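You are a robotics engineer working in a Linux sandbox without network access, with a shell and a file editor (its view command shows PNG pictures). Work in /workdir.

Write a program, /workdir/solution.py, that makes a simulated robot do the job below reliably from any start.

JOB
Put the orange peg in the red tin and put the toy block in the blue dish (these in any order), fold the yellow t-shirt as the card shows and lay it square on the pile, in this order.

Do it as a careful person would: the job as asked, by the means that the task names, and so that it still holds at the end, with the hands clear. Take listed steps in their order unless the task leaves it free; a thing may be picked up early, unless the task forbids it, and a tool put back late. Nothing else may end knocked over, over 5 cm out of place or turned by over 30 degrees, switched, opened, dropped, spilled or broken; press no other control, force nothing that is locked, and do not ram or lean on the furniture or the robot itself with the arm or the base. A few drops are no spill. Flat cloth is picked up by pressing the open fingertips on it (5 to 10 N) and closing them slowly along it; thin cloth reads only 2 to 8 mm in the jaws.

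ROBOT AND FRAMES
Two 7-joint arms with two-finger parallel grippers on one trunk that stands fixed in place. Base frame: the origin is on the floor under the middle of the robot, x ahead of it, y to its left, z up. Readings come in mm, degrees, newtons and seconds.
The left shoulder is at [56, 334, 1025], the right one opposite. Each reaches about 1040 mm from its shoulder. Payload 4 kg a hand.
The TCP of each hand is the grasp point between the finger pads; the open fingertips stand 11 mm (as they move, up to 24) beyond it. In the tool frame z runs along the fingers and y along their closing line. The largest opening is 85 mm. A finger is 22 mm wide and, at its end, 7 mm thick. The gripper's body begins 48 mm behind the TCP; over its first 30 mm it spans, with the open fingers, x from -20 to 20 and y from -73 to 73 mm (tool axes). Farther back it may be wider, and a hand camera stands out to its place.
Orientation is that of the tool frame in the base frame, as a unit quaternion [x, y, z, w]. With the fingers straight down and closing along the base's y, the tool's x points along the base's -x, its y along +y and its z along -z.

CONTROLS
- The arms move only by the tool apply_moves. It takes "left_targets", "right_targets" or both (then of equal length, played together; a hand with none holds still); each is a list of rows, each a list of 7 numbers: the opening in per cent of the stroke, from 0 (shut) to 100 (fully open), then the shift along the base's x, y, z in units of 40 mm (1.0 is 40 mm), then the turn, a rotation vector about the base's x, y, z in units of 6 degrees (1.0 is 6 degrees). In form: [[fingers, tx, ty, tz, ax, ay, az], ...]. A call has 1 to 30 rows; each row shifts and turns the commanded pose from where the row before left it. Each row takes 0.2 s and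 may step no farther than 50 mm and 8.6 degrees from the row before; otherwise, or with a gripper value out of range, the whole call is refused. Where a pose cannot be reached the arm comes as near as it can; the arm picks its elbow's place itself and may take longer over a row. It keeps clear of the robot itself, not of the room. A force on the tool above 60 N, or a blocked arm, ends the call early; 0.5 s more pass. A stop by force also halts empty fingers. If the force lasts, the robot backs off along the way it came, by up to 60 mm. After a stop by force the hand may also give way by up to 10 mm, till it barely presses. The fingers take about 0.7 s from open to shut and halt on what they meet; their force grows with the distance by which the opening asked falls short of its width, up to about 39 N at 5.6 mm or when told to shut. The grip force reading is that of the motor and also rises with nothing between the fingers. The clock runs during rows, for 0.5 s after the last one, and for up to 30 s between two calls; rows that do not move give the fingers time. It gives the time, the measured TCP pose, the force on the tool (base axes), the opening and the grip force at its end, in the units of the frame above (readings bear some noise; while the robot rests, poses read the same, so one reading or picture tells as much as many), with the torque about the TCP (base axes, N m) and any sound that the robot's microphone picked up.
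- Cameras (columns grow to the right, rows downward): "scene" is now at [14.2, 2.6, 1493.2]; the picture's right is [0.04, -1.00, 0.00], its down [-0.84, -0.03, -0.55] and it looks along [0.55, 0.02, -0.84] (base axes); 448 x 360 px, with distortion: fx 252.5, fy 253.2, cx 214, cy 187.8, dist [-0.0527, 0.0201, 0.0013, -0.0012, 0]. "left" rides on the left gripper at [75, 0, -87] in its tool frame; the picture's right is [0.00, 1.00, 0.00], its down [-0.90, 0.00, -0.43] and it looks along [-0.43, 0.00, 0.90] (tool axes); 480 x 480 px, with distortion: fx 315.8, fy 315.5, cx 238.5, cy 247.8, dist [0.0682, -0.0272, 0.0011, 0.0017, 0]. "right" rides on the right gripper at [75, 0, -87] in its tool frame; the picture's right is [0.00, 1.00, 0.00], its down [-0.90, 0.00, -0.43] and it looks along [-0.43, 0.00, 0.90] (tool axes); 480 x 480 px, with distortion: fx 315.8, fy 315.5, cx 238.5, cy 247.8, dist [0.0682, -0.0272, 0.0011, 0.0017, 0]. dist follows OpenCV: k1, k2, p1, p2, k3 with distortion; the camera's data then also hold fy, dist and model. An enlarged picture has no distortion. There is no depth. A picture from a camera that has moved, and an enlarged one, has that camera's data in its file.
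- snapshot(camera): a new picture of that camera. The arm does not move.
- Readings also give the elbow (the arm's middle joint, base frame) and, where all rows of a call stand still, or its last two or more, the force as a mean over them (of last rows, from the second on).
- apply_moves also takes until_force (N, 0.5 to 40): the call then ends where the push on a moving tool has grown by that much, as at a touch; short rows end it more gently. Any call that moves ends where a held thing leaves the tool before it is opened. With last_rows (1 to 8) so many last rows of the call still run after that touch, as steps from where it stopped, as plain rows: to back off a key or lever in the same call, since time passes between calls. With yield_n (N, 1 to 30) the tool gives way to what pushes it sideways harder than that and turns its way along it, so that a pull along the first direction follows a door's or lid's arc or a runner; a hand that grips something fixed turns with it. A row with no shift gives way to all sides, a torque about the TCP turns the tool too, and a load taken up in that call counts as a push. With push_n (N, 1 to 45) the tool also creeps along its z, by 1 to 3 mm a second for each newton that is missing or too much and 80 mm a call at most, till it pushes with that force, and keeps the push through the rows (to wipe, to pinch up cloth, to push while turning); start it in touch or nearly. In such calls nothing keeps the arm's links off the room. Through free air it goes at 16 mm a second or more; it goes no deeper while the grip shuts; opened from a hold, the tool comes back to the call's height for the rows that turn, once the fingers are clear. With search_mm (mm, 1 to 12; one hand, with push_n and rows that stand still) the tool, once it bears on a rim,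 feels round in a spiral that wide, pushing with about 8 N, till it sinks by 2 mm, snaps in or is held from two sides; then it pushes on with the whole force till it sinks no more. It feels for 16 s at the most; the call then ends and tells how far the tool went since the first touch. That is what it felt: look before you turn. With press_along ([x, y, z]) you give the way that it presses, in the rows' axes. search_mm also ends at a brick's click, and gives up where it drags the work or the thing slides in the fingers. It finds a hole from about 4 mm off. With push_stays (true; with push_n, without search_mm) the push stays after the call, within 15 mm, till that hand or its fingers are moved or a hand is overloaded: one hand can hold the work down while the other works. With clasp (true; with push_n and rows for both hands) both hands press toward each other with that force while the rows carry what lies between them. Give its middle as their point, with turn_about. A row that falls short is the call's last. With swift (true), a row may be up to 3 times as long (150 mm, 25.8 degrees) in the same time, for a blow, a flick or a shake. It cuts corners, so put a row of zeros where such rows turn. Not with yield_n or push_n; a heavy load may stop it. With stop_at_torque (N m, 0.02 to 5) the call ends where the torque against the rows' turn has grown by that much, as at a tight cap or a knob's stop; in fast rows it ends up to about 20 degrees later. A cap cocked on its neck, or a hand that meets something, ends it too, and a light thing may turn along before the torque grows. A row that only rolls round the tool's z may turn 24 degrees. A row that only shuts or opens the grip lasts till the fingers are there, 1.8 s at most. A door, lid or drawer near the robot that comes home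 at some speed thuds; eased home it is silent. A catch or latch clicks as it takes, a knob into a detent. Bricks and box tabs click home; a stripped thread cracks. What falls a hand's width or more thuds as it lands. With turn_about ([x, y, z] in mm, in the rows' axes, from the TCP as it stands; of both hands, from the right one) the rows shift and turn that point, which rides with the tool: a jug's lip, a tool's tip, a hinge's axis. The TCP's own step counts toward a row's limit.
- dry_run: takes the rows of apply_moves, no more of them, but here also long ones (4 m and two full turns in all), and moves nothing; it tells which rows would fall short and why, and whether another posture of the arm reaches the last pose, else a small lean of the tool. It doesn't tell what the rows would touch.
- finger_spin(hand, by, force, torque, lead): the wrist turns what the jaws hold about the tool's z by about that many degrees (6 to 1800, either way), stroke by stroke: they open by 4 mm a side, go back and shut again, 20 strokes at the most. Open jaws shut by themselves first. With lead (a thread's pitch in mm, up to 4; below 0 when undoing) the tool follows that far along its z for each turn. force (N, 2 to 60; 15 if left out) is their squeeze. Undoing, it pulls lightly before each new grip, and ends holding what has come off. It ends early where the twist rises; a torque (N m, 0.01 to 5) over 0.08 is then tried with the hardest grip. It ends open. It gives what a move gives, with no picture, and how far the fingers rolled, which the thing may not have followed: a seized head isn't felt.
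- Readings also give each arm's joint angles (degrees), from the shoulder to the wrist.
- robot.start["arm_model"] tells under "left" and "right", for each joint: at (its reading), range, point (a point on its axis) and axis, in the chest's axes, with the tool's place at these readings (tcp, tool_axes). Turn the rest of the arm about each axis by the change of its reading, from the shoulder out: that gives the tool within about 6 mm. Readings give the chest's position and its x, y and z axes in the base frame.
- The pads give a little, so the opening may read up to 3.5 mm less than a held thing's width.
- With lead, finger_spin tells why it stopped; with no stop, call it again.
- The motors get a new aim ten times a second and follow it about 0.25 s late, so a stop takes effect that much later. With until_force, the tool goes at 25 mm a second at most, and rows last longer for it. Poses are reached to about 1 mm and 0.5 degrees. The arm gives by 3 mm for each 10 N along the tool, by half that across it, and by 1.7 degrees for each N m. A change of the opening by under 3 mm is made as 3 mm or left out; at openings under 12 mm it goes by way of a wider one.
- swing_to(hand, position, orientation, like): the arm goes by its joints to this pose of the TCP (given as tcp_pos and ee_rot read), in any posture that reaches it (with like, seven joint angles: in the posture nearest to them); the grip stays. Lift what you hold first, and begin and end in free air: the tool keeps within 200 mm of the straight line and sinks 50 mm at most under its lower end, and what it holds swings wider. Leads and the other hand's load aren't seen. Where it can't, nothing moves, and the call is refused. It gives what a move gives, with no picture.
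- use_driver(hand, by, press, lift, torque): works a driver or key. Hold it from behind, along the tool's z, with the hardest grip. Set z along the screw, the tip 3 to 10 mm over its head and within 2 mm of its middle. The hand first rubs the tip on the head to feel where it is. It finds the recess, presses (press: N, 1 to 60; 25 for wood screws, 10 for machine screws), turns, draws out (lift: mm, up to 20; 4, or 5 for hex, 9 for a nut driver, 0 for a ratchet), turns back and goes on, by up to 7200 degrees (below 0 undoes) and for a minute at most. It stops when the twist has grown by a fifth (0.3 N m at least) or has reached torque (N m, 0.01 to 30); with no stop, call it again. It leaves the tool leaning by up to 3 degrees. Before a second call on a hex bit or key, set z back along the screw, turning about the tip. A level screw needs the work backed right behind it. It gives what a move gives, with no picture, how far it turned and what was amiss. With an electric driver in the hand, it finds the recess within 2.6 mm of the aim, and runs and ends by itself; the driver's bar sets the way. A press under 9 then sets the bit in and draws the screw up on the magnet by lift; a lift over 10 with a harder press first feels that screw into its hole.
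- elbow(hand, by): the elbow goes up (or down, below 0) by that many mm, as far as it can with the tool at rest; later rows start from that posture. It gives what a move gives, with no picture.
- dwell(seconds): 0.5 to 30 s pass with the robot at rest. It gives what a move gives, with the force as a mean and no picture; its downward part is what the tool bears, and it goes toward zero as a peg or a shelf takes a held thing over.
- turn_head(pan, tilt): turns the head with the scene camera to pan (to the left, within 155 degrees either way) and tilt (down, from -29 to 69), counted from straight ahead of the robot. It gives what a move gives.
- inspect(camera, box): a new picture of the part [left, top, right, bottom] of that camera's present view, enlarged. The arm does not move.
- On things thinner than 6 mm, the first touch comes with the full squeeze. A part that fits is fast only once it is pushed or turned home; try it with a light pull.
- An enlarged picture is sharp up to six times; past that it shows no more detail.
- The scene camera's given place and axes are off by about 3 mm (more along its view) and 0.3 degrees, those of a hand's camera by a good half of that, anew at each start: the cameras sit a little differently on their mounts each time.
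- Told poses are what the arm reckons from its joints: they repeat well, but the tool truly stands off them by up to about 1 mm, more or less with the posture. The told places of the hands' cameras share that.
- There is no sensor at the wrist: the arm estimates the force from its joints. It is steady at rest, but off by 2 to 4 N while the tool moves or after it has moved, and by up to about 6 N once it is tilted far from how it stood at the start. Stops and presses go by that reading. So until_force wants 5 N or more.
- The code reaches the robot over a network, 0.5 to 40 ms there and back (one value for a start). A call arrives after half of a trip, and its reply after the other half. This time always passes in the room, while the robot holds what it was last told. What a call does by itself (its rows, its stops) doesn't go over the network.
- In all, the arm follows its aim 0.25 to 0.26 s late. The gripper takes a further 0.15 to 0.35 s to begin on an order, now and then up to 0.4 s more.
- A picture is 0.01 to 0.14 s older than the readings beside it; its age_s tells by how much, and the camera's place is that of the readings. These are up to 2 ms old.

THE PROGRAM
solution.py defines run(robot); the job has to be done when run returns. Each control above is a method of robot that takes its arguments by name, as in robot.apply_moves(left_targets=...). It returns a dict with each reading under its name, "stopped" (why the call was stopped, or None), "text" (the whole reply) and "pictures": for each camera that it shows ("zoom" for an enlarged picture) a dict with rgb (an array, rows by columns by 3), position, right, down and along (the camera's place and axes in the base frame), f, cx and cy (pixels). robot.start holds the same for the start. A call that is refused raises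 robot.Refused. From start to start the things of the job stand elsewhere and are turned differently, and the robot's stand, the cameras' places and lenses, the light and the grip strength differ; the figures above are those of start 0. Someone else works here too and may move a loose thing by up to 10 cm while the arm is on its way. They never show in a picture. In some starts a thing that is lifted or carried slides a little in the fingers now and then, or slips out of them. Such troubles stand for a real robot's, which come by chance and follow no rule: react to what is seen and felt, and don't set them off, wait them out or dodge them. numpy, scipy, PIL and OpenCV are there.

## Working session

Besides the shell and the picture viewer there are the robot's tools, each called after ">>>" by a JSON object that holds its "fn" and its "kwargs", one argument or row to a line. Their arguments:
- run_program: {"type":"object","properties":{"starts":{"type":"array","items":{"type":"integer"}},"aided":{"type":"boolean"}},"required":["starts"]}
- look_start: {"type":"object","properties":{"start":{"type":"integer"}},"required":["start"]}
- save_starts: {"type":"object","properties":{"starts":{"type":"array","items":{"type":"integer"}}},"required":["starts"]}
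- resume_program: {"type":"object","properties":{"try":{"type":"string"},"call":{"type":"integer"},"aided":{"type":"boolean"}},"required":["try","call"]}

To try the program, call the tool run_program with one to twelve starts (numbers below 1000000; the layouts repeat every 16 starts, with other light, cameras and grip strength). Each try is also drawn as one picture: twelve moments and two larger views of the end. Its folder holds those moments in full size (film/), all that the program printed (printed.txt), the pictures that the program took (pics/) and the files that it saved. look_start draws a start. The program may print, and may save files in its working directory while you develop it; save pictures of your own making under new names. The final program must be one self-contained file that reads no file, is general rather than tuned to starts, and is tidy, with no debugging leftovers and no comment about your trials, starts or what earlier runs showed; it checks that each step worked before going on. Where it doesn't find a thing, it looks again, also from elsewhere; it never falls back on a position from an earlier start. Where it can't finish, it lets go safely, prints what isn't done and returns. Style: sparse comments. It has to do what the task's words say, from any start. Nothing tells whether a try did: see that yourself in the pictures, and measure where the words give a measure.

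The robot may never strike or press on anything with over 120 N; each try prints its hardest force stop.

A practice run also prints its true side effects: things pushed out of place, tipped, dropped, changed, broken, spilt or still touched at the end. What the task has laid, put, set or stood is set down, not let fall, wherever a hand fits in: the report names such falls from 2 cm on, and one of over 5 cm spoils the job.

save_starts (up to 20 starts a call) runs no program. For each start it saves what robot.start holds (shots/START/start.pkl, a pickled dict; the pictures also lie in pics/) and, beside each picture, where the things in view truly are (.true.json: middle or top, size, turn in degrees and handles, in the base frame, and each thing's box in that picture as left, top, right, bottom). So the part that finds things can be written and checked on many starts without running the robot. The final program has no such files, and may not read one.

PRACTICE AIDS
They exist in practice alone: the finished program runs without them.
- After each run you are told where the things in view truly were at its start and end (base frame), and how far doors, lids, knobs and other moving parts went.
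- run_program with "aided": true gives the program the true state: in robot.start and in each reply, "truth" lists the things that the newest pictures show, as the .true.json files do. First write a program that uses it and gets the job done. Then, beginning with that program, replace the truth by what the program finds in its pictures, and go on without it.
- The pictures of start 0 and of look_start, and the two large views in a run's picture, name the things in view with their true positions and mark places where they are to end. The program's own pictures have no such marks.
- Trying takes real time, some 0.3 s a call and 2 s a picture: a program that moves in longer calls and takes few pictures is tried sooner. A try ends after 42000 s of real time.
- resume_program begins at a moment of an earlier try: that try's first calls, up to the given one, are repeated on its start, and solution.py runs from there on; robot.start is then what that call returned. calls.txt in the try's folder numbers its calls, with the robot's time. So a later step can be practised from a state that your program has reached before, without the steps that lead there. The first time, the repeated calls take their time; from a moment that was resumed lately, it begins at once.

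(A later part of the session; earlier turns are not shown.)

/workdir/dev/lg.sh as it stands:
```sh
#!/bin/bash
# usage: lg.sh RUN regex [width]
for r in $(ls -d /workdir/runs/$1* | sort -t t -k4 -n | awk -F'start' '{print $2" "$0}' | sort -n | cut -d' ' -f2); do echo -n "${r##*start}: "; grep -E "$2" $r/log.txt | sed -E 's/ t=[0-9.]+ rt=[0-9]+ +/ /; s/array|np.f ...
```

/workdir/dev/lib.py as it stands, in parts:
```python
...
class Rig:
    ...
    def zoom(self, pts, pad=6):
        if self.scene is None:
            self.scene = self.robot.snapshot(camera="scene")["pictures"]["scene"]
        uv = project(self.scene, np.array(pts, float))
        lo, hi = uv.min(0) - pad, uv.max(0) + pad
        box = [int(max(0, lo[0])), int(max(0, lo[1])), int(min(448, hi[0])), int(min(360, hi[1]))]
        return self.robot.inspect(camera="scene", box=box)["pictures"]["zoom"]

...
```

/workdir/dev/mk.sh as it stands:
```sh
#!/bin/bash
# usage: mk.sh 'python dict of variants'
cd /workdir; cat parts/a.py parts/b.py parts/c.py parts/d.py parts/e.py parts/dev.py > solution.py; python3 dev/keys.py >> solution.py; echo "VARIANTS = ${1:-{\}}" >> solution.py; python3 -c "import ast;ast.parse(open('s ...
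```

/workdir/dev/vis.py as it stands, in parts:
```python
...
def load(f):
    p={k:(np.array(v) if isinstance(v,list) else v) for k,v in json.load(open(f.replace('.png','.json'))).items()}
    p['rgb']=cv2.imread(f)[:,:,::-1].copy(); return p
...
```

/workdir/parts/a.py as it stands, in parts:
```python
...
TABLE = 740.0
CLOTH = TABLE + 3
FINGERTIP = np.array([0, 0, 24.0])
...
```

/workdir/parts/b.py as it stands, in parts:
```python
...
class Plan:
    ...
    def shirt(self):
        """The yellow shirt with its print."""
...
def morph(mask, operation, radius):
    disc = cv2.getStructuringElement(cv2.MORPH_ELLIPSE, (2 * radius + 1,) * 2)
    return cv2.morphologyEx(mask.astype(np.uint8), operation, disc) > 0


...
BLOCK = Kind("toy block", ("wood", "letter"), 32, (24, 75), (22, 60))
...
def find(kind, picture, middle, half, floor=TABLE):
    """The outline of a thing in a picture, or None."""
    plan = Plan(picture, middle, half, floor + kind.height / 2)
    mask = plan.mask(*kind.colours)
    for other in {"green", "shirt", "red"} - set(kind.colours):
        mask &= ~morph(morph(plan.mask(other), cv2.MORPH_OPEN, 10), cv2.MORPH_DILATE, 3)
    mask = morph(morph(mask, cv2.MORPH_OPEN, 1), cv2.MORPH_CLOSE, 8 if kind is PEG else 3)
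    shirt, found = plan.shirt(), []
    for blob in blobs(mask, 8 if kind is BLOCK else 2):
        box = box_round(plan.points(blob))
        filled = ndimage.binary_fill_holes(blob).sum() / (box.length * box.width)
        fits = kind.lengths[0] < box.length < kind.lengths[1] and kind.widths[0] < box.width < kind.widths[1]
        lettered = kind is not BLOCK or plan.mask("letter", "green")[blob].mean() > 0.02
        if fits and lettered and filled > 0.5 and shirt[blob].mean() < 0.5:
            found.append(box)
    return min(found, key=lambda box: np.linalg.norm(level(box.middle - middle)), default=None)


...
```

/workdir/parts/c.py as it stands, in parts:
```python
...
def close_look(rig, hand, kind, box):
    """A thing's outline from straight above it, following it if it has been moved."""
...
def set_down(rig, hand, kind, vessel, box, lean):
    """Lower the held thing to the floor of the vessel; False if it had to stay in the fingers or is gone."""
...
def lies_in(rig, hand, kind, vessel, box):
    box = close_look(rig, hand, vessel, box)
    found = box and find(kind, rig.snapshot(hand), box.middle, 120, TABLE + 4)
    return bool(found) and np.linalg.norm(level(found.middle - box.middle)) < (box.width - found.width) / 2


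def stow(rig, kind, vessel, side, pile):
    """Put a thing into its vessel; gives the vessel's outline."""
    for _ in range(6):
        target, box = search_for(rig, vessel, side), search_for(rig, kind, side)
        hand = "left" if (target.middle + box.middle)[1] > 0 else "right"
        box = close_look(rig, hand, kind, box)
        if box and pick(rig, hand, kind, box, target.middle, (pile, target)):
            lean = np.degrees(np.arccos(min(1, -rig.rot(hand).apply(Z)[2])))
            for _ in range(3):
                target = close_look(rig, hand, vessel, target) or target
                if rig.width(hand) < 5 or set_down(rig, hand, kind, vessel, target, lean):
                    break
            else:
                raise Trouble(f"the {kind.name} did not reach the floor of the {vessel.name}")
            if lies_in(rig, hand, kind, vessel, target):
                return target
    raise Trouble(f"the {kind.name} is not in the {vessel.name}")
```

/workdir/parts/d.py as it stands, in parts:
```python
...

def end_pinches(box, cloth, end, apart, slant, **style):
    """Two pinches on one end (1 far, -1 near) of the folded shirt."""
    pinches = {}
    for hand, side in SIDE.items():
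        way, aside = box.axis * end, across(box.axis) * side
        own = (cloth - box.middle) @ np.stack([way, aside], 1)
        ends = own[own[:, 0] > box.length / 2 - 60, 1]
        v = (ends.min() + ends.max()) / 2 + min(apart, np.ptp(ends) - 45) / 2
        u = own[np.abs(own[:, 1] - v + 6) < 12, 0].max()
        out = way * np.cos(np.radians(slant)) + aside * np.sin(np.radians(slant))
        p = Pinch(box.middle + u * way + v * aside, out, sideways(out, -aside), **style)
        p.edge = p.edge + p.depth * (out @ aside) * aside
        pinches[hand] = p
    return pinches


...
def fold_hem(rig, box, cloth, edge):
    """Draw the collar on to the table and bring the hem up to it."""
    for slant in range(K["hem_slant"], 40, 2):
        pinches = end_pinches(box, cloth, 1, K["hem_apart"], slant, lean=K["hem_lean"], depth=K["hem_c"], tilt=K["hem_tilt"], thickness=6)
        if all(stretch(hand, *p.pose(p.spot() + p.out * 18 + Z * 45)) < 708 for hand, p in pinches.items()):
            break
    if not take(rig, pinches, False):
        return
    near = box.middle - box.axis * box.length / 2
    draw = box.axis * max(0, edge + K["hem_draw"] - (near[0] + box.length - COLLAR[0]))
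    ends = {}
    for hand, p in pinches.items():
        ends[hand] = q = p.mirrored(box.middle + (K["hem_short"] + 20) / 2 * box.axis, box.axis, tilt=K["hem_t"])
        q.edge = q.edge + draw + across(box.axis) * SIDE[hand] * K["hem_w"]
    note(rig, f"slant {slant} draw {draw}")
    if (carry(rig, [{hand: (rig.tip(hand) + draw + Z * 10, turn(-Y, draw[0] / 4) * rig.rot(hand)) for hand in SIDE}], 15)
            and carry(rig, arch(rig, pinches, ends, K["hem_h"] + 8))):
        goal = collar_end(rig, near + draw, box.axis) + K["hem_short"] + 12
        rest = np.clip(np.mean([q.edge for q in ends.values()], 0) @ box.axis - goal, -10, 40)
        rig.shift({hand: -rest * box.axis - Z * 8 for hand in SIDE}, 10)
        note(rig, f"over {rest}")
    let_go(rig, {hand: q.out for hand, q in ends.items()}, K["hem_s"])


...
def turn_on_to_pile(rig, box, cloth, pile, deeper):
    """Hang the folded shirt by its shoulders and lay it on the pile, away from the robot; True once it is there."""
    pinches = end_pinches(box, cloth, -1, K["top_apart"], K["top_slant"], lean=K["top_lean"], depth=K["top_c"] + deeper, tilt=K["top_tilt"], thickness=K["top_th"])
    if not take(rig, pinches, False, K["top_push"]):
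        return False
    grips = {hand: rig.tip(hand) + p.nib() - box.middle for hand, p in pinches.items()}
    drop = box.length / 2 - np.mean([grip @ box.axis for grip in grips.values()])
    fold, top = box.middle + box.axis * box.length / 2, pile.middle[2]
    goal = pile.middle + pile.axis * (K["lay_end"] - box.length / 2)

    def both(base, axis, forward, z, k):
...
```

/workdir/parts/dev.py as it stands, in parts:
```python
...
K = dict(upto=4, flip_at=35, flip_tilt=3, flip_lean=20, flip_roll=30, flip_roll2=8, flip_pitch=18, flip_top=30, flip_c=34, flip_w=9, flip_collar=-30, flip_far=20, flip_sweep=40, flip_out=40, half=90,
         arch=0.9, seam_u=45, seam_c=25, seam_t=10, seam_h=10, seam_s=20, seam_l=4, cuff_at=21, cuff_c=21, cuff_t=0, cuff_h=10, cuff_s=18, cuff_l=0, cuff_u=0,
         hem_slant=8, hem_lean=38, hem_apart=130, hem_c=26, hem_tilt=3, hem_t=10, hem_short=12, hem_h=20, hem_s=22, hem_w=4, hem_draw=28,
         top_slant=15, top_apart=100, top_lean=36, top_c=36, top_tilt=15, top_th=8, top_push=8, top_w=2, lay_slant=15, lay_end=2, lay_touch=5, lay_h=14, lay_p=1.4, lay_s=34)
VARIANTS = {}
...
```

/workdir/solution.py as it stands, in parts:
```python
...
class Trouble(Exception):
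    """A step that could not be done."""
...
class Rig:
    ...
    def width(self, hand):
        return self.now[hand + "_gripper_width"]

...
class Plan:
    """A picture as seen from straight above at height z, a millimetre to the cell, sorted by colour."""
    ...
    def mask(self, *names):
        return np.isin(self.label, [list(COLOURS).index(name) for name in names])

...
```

```bash
cd /workdir && python3 dev/grid.py 018 right -4,-1 6 260 && cp /tmp/a.png /tmp/b.png && python3 dev/grid.py 018 zoom -3,-2 6 260; dev/lg.sh 018 'strip|bundle|over|end' 300 x
```

```text
1: 
17: strip 562.35, 5.22, 746. , 1. , -0.01, 0. , 389.26, 183.17 ;over 16.87 ;bundle 523.44, 9.71, 748. , 1. , 0.02, 0. , 215.57, 196.09 ;end 523.31, -363.94, 810.88, 0.96, 0.29, 0. , 196.14, 226.03 ;
33: strip 563.16, -2.34, 746. , 1. , 0.01, 0. , 384.20, 180.84 ;over 27.05 ;bundle 513.35, -0.1 , 748. , 1. , 0.03, 0. , 219.52, 190.93 ;end 514.53, -375.59, 816.61, 1. , 0.03, 0. , 214.79, 195.30 ;
49: strip 570.03, 12.8 , 746. , 1. , 0.04, 0. , 390.11, 181.01 ;over 13.96 ;bundle 529.81, 11.6 , 748. , 1. , 0.04, 0. , 209.62, 187.03 ;end 497.5 , -386. , 814.24, 1., 0., 0., 195.0, 218.0 ;
65: strip 572.36, -12.34, 746. , 1. , 0.08, 0. , 407.58, 170.32 ;over 14.03 ;bundle 517.19, -11.04, 748. , 0.99, 0.12, 0. , 209.99, 180.47 ;end 529.83, -364.61, 809.68, 1. , 0.01, 0. , 194.06, 158.15 ;
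81: strip 561.42, -8.38, 746. , 1. , -0.03, 0. , 393.82, 210.08 ;over 6.76 ;bundle 533.5, -7.5, 748. , 1., 0., 0., 207.0, 211.0 ;end 523.04, -377.08, 815.5 , 1. , 0.02, 0. , 197.81, 206.54 ;
97: strip 559.63, 5.91, 746. , 1. , -0.03, 0. , 394.57, 184.94 ;over 13.86 ;bundle 518.4 , 13.42, 748. , 1. , -0.05, 0. , 211.32, 193.08 ;end 538.14, -365.69, 816.83, 0.96, 0.26, 0. , 175.85, 223.82 ;
113: strip 560.61, 7.36, 746. , 1. , 0.05, 0. , 390.76, 182.26 ;over 10.08 ;bundle 530.74, 5.61, 748. , 0.99, 0.11, 0. , 207.90, 196.12 ;end 512.66, -365.18, 811.95, 1. , 0.05, 0. , 195.76, 194.79 ;
129: strip 564.58, 6.23, 746. , 1. , 0.01, 0. , 397.80, 178.07 ;over 18.37 ;bundle 517.43, 8.91, 748. , 1. , 0.02, 0. , 214.33, 196.82 ;end 522.29, -358.12, 813.08, 0.92, 0.39, 0. , 174.35, 218.54 ;
145: strip 577.38, -13.35, 746. , 1. , 0.08, 0. , 412.29, 156.14 ;over 12.63 ;bundle 515.22, -12.76, 748. , 0.99, 0.1 , 0. , 212.95, 166.68 ;end 530.63, -365.56, 811.77, 0.99, 0.13, 0. , 173.85, 203.51 ;
161: strip 570.88, 5.46, 746. , 1. , -0.01, 0. , 388.70, 189.60 ;over 9.98 ;bundle 533.04, 10.68, 748. , 1. , -0.01, 0. , 206.92, 196.72 ;end 515.03, -360.71, 811.12, 0.99, 0.14, 0. , 189.36, 207.88 ;
177: strip 563.6 , 5.87, 746. , 1. , -0.06, 0. , 379.60, 184.95 ;over 40.0 ;bundle 497.99, 14.29, 748. , 1. , -0.01, 0. , 218.75, 194.71 ;end 535.01, -377.34, 812.75, 0.99, 0.11, 0. , 213.92, 209.88 ;
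```

View /tmp/b.png

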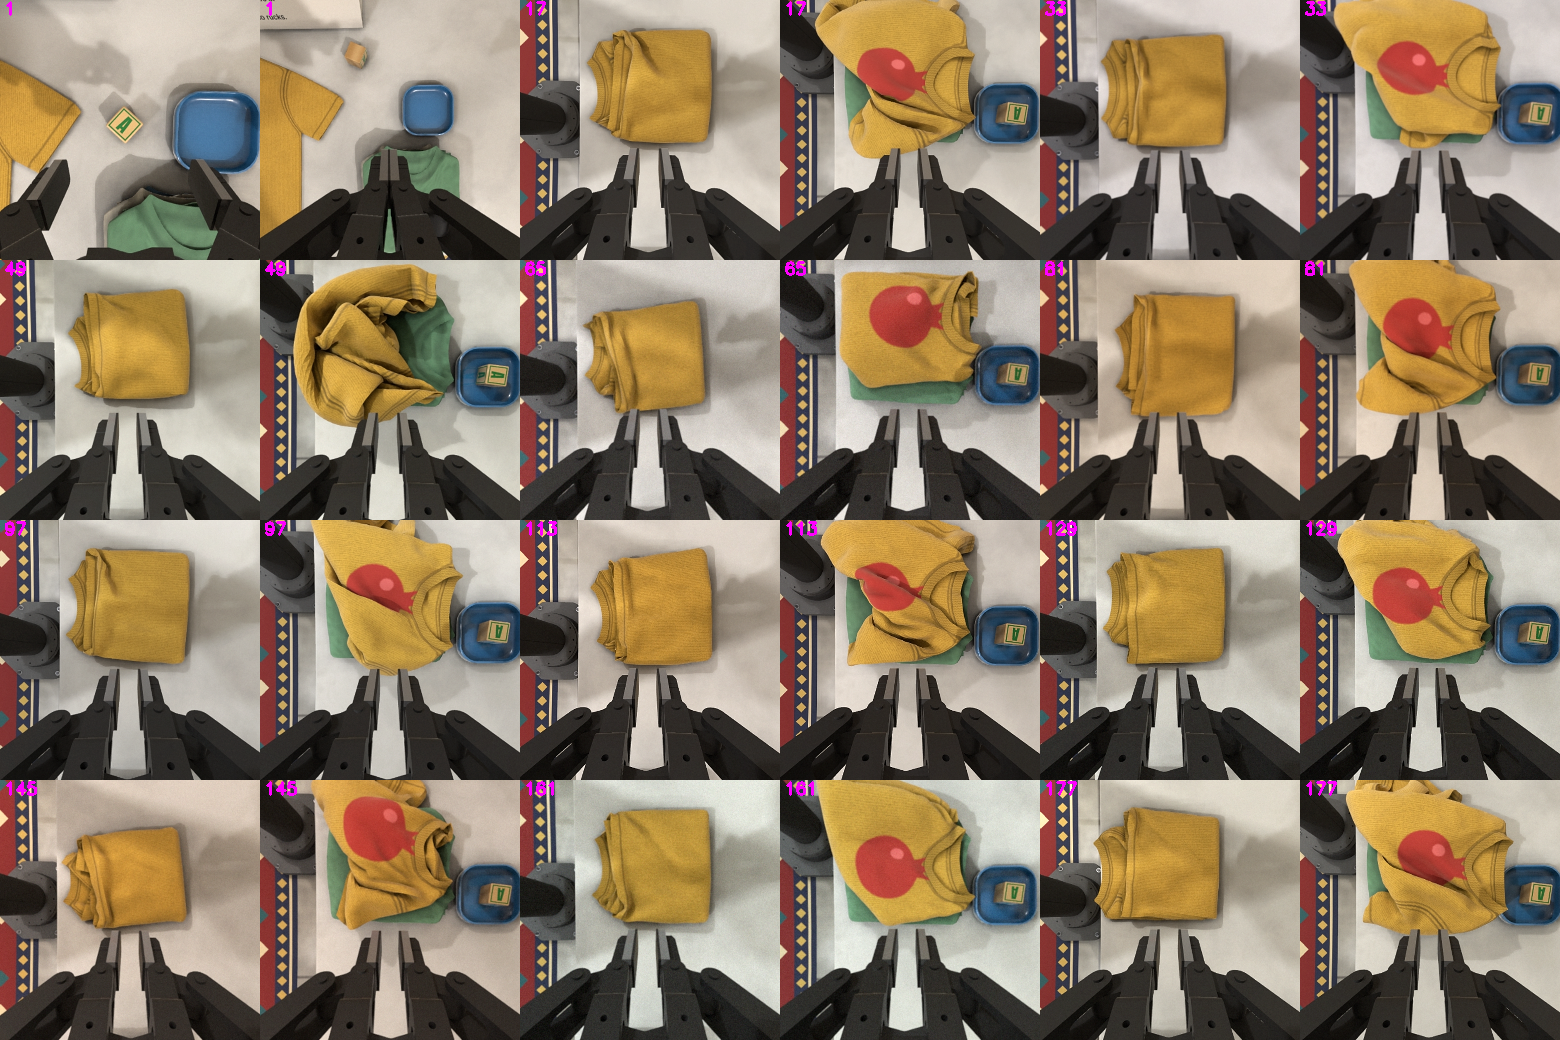

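View /tmp/a.png

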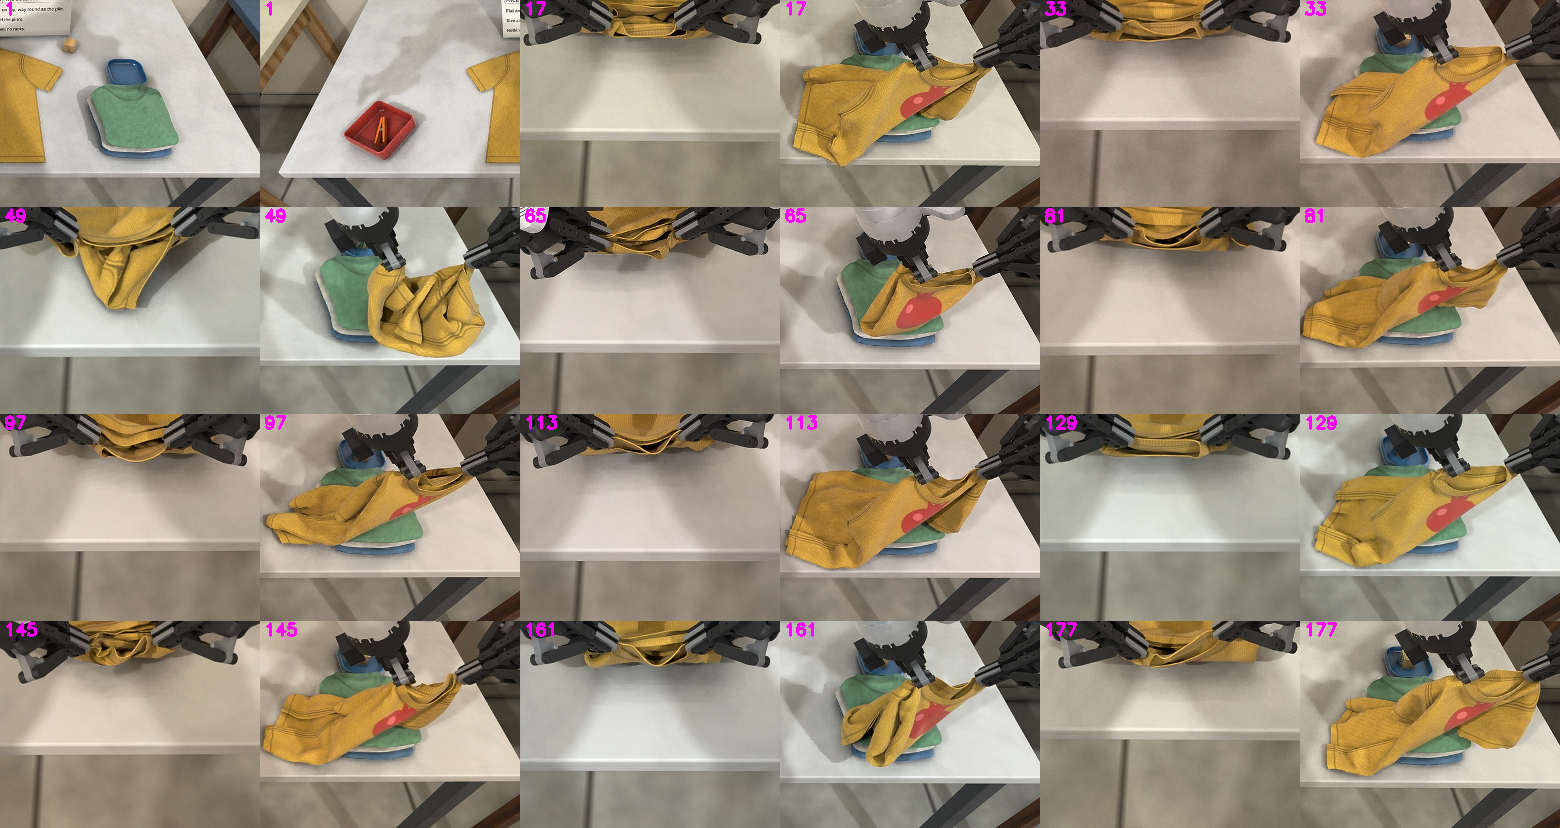

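```bash
cd /workdir && sed -n '42,56p' runs/018_start1/calls.txt | cut -c1-260; ls runs/018_start1/pics | grep png | tr '\n' ' '; python3 - <<'E'
import cv2,glob,numpy as np
fs=sorted(glob.glob('runs/018_start1/pics/*right.png'))
a=cv2.imread(fs[1]);b=cv2.imread(fs[2]);c=cv2.imread(fs[-1]); 
c2=cv2.resize(c[40:160,115:235],(480,480),interpolation=cv2.INTER_CUBIC)
cv2.imwrite('/tmp/a.png',np.hstack([b,cv2.imread(fs[3]),c2]))
E
```

```text
42 58.5 s apply_moves
43 59.9 s apply_moves
44 62.9 s apply_moves
45 62.9 s inspect
46 63.1 s inspect
47 63.3 s inspect
48 63.5 s inspect
49 66.6 s apply_moves
50 66.6 s snapshot
51 68.5 s apply_moves
52 68.5 s snapshot
53 71.4 s apply_moves
54 73.7 s apply_moves
55 73.7 s snapshot
56 75.6 s apply_moves
000_left.png 000_right.png 000_scene.png 002_scene.png 009_zoom.png 010_zoom.png 011_zoom.png 013_left.png 017_left.png 025_left.png 035_left.png 036_left.png 038_zoom.png 039_zoom.png 042_right.png 046_right.png 054_zoom.png 055_zoom.png 056_zoom.png 057_zoom.png 060_right.png 062_right.png 066_left.png 068_left.png 072_left.png 075_left.png 
```

View /tmp/a.png

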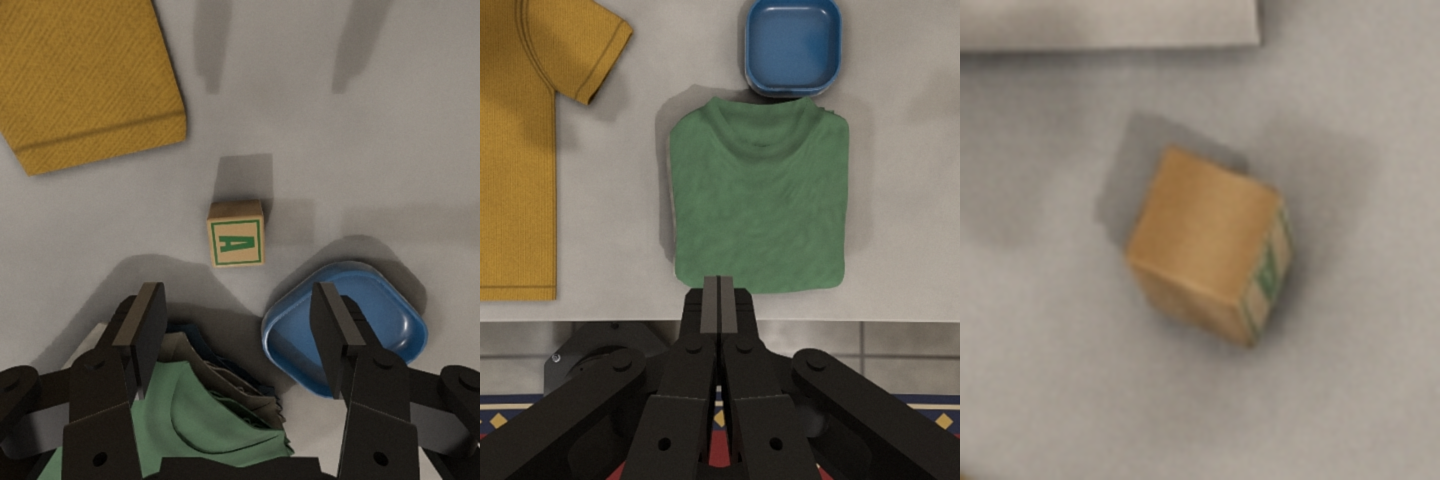

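```bash
cd /workdir && cat > dev/load.py <<'E'
import sys,json,cv2,numpy as np,glob
sys.path.insert(0,'/workdir')
def pic(f):
    d=json.load(open(f[:-4]+'.json')); d['rgb']=cv2.imread(f)[...,::-1].copy()
    for k in ('position','right','down','along'): d[k]=np.array(d[k],float)
    return d
E
cat runs/018_start1/pics/062_right.json | head -c 600; echo; python3 - <<'E'
import sys; sys.path.insert(0,'dev')
from load import *
import solution as S
for f in ('062_right','055_zoom','057_zoom'):
    try: p=pic(f'runs/018_start1/pics/{f}.png')
    except Exception as e: print(e); continue
    pl=S.Plan(p,np.array([804,-278,0.]),30,772)
    print(f, np.round(pl.tint[20:41:5,20:41:5].reshape(-1,2).mean(0),2), np.round(pl.tint[20:41:5,20:41:5].reshape(-1,2).std(0),2), np.bincount(pl.label[15:46,15:46].ravel()+1))
for f,m,z in (('013_left',(466,226),757),('046_right',(700,-307),772),('046_right',(680,-120),743)):
    p=pic(f'runs/018_start1/pics/{f}.png'); pl=S.Plan(p,np.array([*m,0.]),30,z)
    for n in S.COLOURS:
        k=pl.mask(n)
        if k.sum()>50: print(f,n,k.sum(),np.round(np.percentile(pl.tint[k],[10,50,90],axis=0).T,2).tolist())
E
ls dev
```

```text
{"position": [649.8, -341.2, 1100.1], "right": [-0.0054, -1.0, 0.002], "down": [-1.0, 0.0055, 0.008], "along": [-0.008, -0.002, -1.0], "f": 315.8, "cx": 238.5, "cy": 247.8, "fy": 315.5, "dist": [0.0682, -0.0272, 0.0011, 0.0017, 0], "model": "radial", "age_s": 0.034}
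062_right [0.21 0.38] [0.02 0.04] [  0  66   0   0   0   0   0 895]
055_zoom [0.21 0.36] [0.03 0.05] [  0  58   0   0   0   0   0 903]
057_zoom [0.21 0.37] [0.03 0.05] [  0  54   0   0   0   0   0 907]
013_left table 2719 [[0.01, 0.02, 0.06], [-0.0, 0.01, 0.03]]
013_left orange 731 [[0.48, 0.59, 0.64], [0.4, 0.63, 0.77]]
013_left wood 164 [[0.22, 0.3, 0.39], [0.12, 0.2, 0.28]]
046_right table 2489 [[-0.01, 0.0, 0.02], [-0.01, 0.0, 0.03]]
046_right wood 1010 [[-0.04, 0.12, 0.2], [0.22, 0.3, 0.35]]
046_right letter 213 [[-0.56, -0.3, -0.13], [0.4, 0.45, 0.5]]
col.py
d_017.py
e1.py
e2.py
e3.py
e4.py
e5.py
e6.py
e7.py
grid.py
keys.py
kin.py
lab.py
lg.sh
lib.py
load.py
mk.sh
mock.py
mont.py
multi.py
ort.py
pk.py
t1.py
vis.py
```

```bash
cd /workdir && python3 - <<'E'
import sys,re; sys.path.insert(0,'dev')
from load import *
import solution as S
ims=[]
for s in (17,33,49,65,81,97,113,129,145,161,177):
    r=f'runs/018_start{s}'; fs=sorted(glob.glob(r+'/pics/*right.png')); p=pic(fs[-4])
    pl=S.Plan(p,np.array([480,0,0.]),125,748)
    im=pl.rgb[50:200,:,::-1].copy(); im=cv2.convertScaleAbs(im,alpha=225/np.percentile(im[...,2],97))
    im=cv2.resize(im[::-1,::-1],None,fx=2,fy=2,interpolation=cv2.INTER_CUBIC)
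    L=open(r+'/log.txt').read().splitlines()
    ov=[l for l in L if l.startswith('over')][0]; hs=[list(map(int,m.split(','))) for m in re.findall(r'\| [lr] \[([^\]]*)\]',ov)]
    i=[k for k,l in enumerate(L) if l.startswith('pile')][0]; sh=[l for l in L[i:] if l.startswith('shut')][0]; h2=[list(map(int,m.split(','))) for m in re.findall(r'\| [lr] \[([^\]]*)\]',sh)]
    P=lambda x,y:(int((125-y)*2),int((554-x)*2))
    for h in hs: cv2.circle(im,P(h[0]-26,h[1]),4,(255,0,0),-1)
    for h in h2: cv2.circle(im,P(h[0],h[1]),4,(0,0,255),-1)
    for x in range(410,500,10): cv2.line(im,P(x,125),P(x,120 if x%50 else 112),(0,0,0),1)
    cv2.putText(im,str(s),(24,20),0,0.6,(255,0,255),2); ims.append(im[60:])
    cv2.putText(ims[-1],str(s),(24,20),0,0.6,(255,0,255),2)
ims.append(ims[0]*0)
cv2.imwrite('/tmp/a.png',np.vstack([np.hstack(ims[i:i+3]) for i in range(0,12,3)]))
E
```

```text
(no output)
```

View /tmp/a.png

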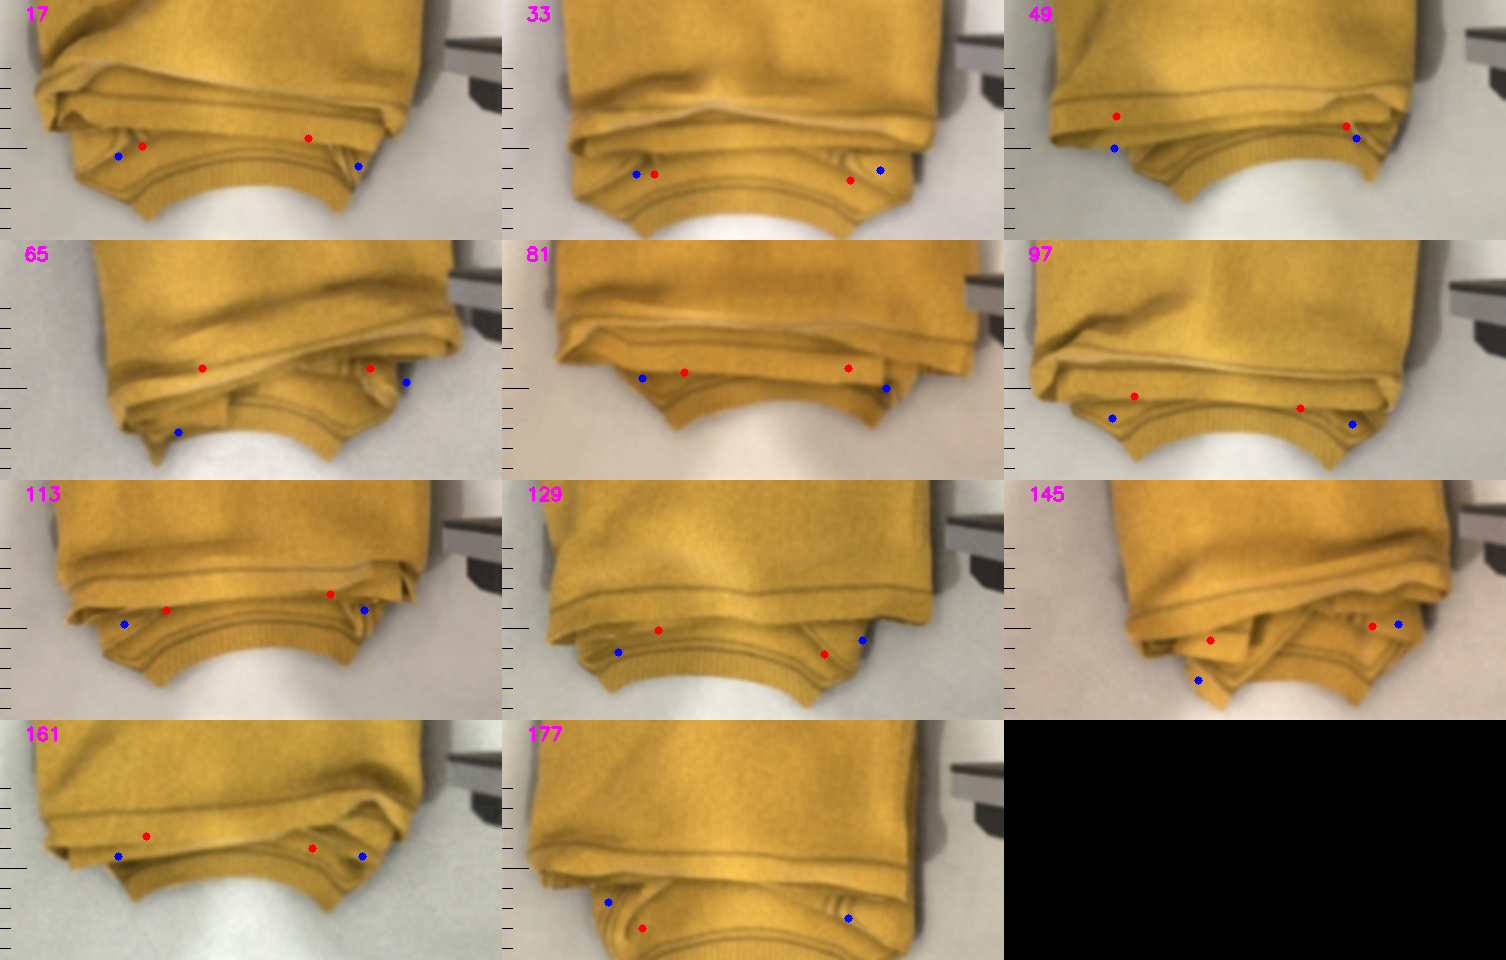

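```bash
cd /workdir && python3 - <<'E'
import re
d=open('parts/d.py').read()
d=d.replace('def end_pinches(box, cloth, end, apart, slant, **style):','def end_pinches(box, cloth, end, band, apart, slant, **style):')
d=d.replace('''        ends = own[own[:, 0] > box.length / 2 - 60, 1]
        v = (ends.min() + ends.max()) / 2 + min(apart, np.ptp(ends) - 45) / 2
''','''        ends = own[own[:, 0] > own[own[:, 1] * np.array([[1], [-1]]).T[0, 0] > -1e9, 0].max() - band, 1]
        v = (ends.min() + ends.max()) / 2 + min(apart, box.width - 45) / 2
''')
d=d.replace('''        ends = own[own[:, 0] > own[own[:, 1] * np.array([[1], [-1]]).T[0, 0] > -1e9, 0].max() - band, 1]
''','''        ends = np.concatenate([half[half[:, 0] > half[:, 0].max() - band, 1]
                               for half in (own[own[:, 1] > 0], own[own[:, 1] < 0])])
''')
d=d.replace('end_pinches(box, cloth, 1, K["hem_apart"]','end_pinches(box, cloth, 1, 50, K["hem_apart"]')
d=d.replace('''    pinches = end_pinches(box, cloth, -1, K["top_apart"], K["top_slant"], lean=K["top_lean"], depth=K["top_c"] + deeper,''','''    depth = np.clip(2 * (box.length - 195) + 26, K["top_c"], 60) + deeper
    pinches = end_pinches(box, cloth, -1, 5, K["top_apart"], K["top_slant"], lean=K["top_lean"], depth=depth,''')
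d=d.replace('(K["hem_short"] + 20) / 2 * box.axis','(K["hem_short"] + 10) / 2 * box.axis')
d=d.replace('+ K["hem_short"] + 12\n','+ K["hem_short"] - 13\n')
open('parts/d.py','w').write(d)
b=open('parts/b.py').read()
b=b.replace('''        lettered = kind is not BLOCK or plan.mask("letter", "green")[blob].mean() > 0.02
        if fits and lettered and filled > 0.5 and shirt[blob].mean() < 0.5:
''','''        ring = morph(blob, cv2.MORPH_DILATE, 14) & ~morph(blob, cv2.MORPH_DILATE, 5)
        distinct = (kind is not BLOCK or plan.mask("letter", "green")[blob].mean() > 0.02
                    or plan.mask("table", "blue")[ring].mean() > 0.7 and plan.tint[blob, 0].mean() > 0.15)
        if fits and distinct and filled > 0.5 and shirt[blob].mean() < 0.5:
''')
open('parts/b.py','w').write(b)
c=open('parts/c.py').read()
c=c.replace('''            for _ in range(3):
                target = close_look(rig, hand, vessel, target) or target
                if rig.width(hand) < 5 or set_down(rig, hand, kind, vessel, target, lean):
                    break
            else:
                raise Trouble(f"the {kind.name} did not reach the floor of the {vessel.name}")
            if lies_in(rig, hand, kind, vessel, target):
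                return target
''','''            for _ in range(3):
                target = close_look(rig, hand, vessel, target) or target
                placed = rig.width(hand) > 5 and set_down(rig, hand, kind, vessel, target, lean)
                if placed or rig.width(hand) < 5:
                    break
            else:
                raise Trouble(f"the {kind.name} did not reach the floor of the {vessel.name}")
            if placed and lies_in(rig, hand, kind, vessel, target):
                return target
''')
open('parts/c.py','w').write(c)
v=open('parts/dev.py').read()
v=v.replace('top_apart=100','top_apart=96').replace('top_c=36','top_c=40').replace('lay_s=34','lay_s=42').replace('hem_short=12','hem_short=10')
open('parts/dev.py','w').write(v)
E
dev/mk.sh '{0:{},1:dict(hem_short=3),2:dict(top_c=46,lay_s=48),4:dict(top_tilt=22),5:dict(hem_short=16),6:dict(top_c=35,hem_short=5,lay_s=38),7:dict(lay_h=20),9:dict(lay_h=9),10:dict(top_w=6),11:dict(lay_slant=5,top_slant=8),13:dict(lay_p=1),14:dict(lay_p=2)}'
python3 - <<'E'
import sys,re; sys.path.insert(0,'dev')
from load import *
import solution as S
for f in ('062_right','055_zoom','057_zoom'):
    print(f,S.find(S.BLOCK,pic(f'runs/018_start1/pics/{f}.png'),np.array([620,-340,740.]),280))
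# false positives with the block's own place excluded
bad=n=0
for r in sorted(glob.glob('runs/017_start*')+glob.glob('runs/018_start*')):
    for f in sorted(glob.glob(r+'/pics/*zoom.png'))[:5]+sorted(glob.glob(r+'/pics/*right.png'))[1:3]:
        p=pic(f)
        for m in ((620,340),(620,-340),(620,0)):
            o=S.COLOURS
            b=S.find(S.BLOCK,p,np.array([*m,740.]),280); n+=1
            if b is not None:
                pl=S.Plan(p,b.middle,25,756)
                if pl.mask('letter','green').mean()<0.005: print(f,m,b); bad+=1
print(n,bad)
E
python3 dev/mock.py 1 13 | tail -8 | cut -c1-200
```

```text
VARIANTS = {0:{},1:dict(hem_short=3),2:dict(top_c=46,lay_s=48),4:dict(top_tilt=22),5:dict(hem_short=16),6:dict(top_c=35,hem_short=5,lay_s=38),7:dict(lay_h=20),9:dict(lay_h=9),10:dict(top_w=6),11:dict(lay_slant=5,top_slant=8),13:dict(lay_p=1),14:dict(lay_p=2)}
062_right Box(middle=array([ 805.17, -276.54,  756.  ]), axis=array([-0.91,  0.42,  0.  ]), length=42.11534881591797, width=41.62644958496094)
055_zoom Box(middle=array([ 809.5 , -282.59,  756.  ]), axis=array([-0.92,  0.4 ,  0.  ]), length=66.30815887451172, width=34.8885383605957)
057_zoom Box(middle=array([ 809.32, -282.42,  756.  ]), axis=array([-0.92,  0.39,  0.  ]), length=66.30976104736328, width=34.92751693725586)
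runs/017_start10/pics/010_zoom.png (620, 340) Box(middle=array([355.5, 595.5, 756. ]), axis=array([0., 1., 0.]), length=49.0, width=31.0)
runs/017_start10/pics/011_zoom.png (620, 340) Box(middle=array([355.5, 595.5, 756. ]), axis=array([0., 1., 0.]), length=49.0, width=31.0)
504 2
  strip  L 281-713 R 281-712 near 157 cam -92..27  
  bundle L 323-684 R 323-684 near 133 cam -105..0  
  end    L 360-714 R 297-605 near  89 cam -115..0  
start 13
  low    L 293-698 R 359-704 near 155 cam -179..180  
  strip  L 257-710 R 320-713 near 155 cam -92..28 {'left/<genexpr><move<let_go': 272} 
  bundle L 325-680 R 350-695 near 133 cam -105..0  
  end    L 356-652 R 290-595 near  89 cam -115..0  
```

```bash
cd /workdir && sed -i 's/if fits and distinct and filled > 0.5 and shirt\[blob\].mean() < 0.5:/if fits and distinct and filled > 0.5 and shirt[blob].mean() < 0.5 and box.middle[0] > NEAREST:/' parts/b.py && sed -i 's/^CLOTH = TABLE + 3/CLOTH = TABLE + 3\nNEAREST = 380.0/' parts/a.py && dev/mk.sh '{0:{},1:dict(hem_short=3),2:dict(top_c=46,lay_s=48),4:dict(top_tilt=22),5:dict(hem_short=16),6:dict(top_c=35,hem_short=5,lay_s=38),7:dict(lay_h=20),9:dict(lay_h=9),10:dict(top_w=6),11:dict(lay_slant=5,top_slant=8),13:dict(lay_p=1),14:dict(lay_p=2)}' >/dev/null; grep -c NEAREST solution.py
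```

```text
2
```

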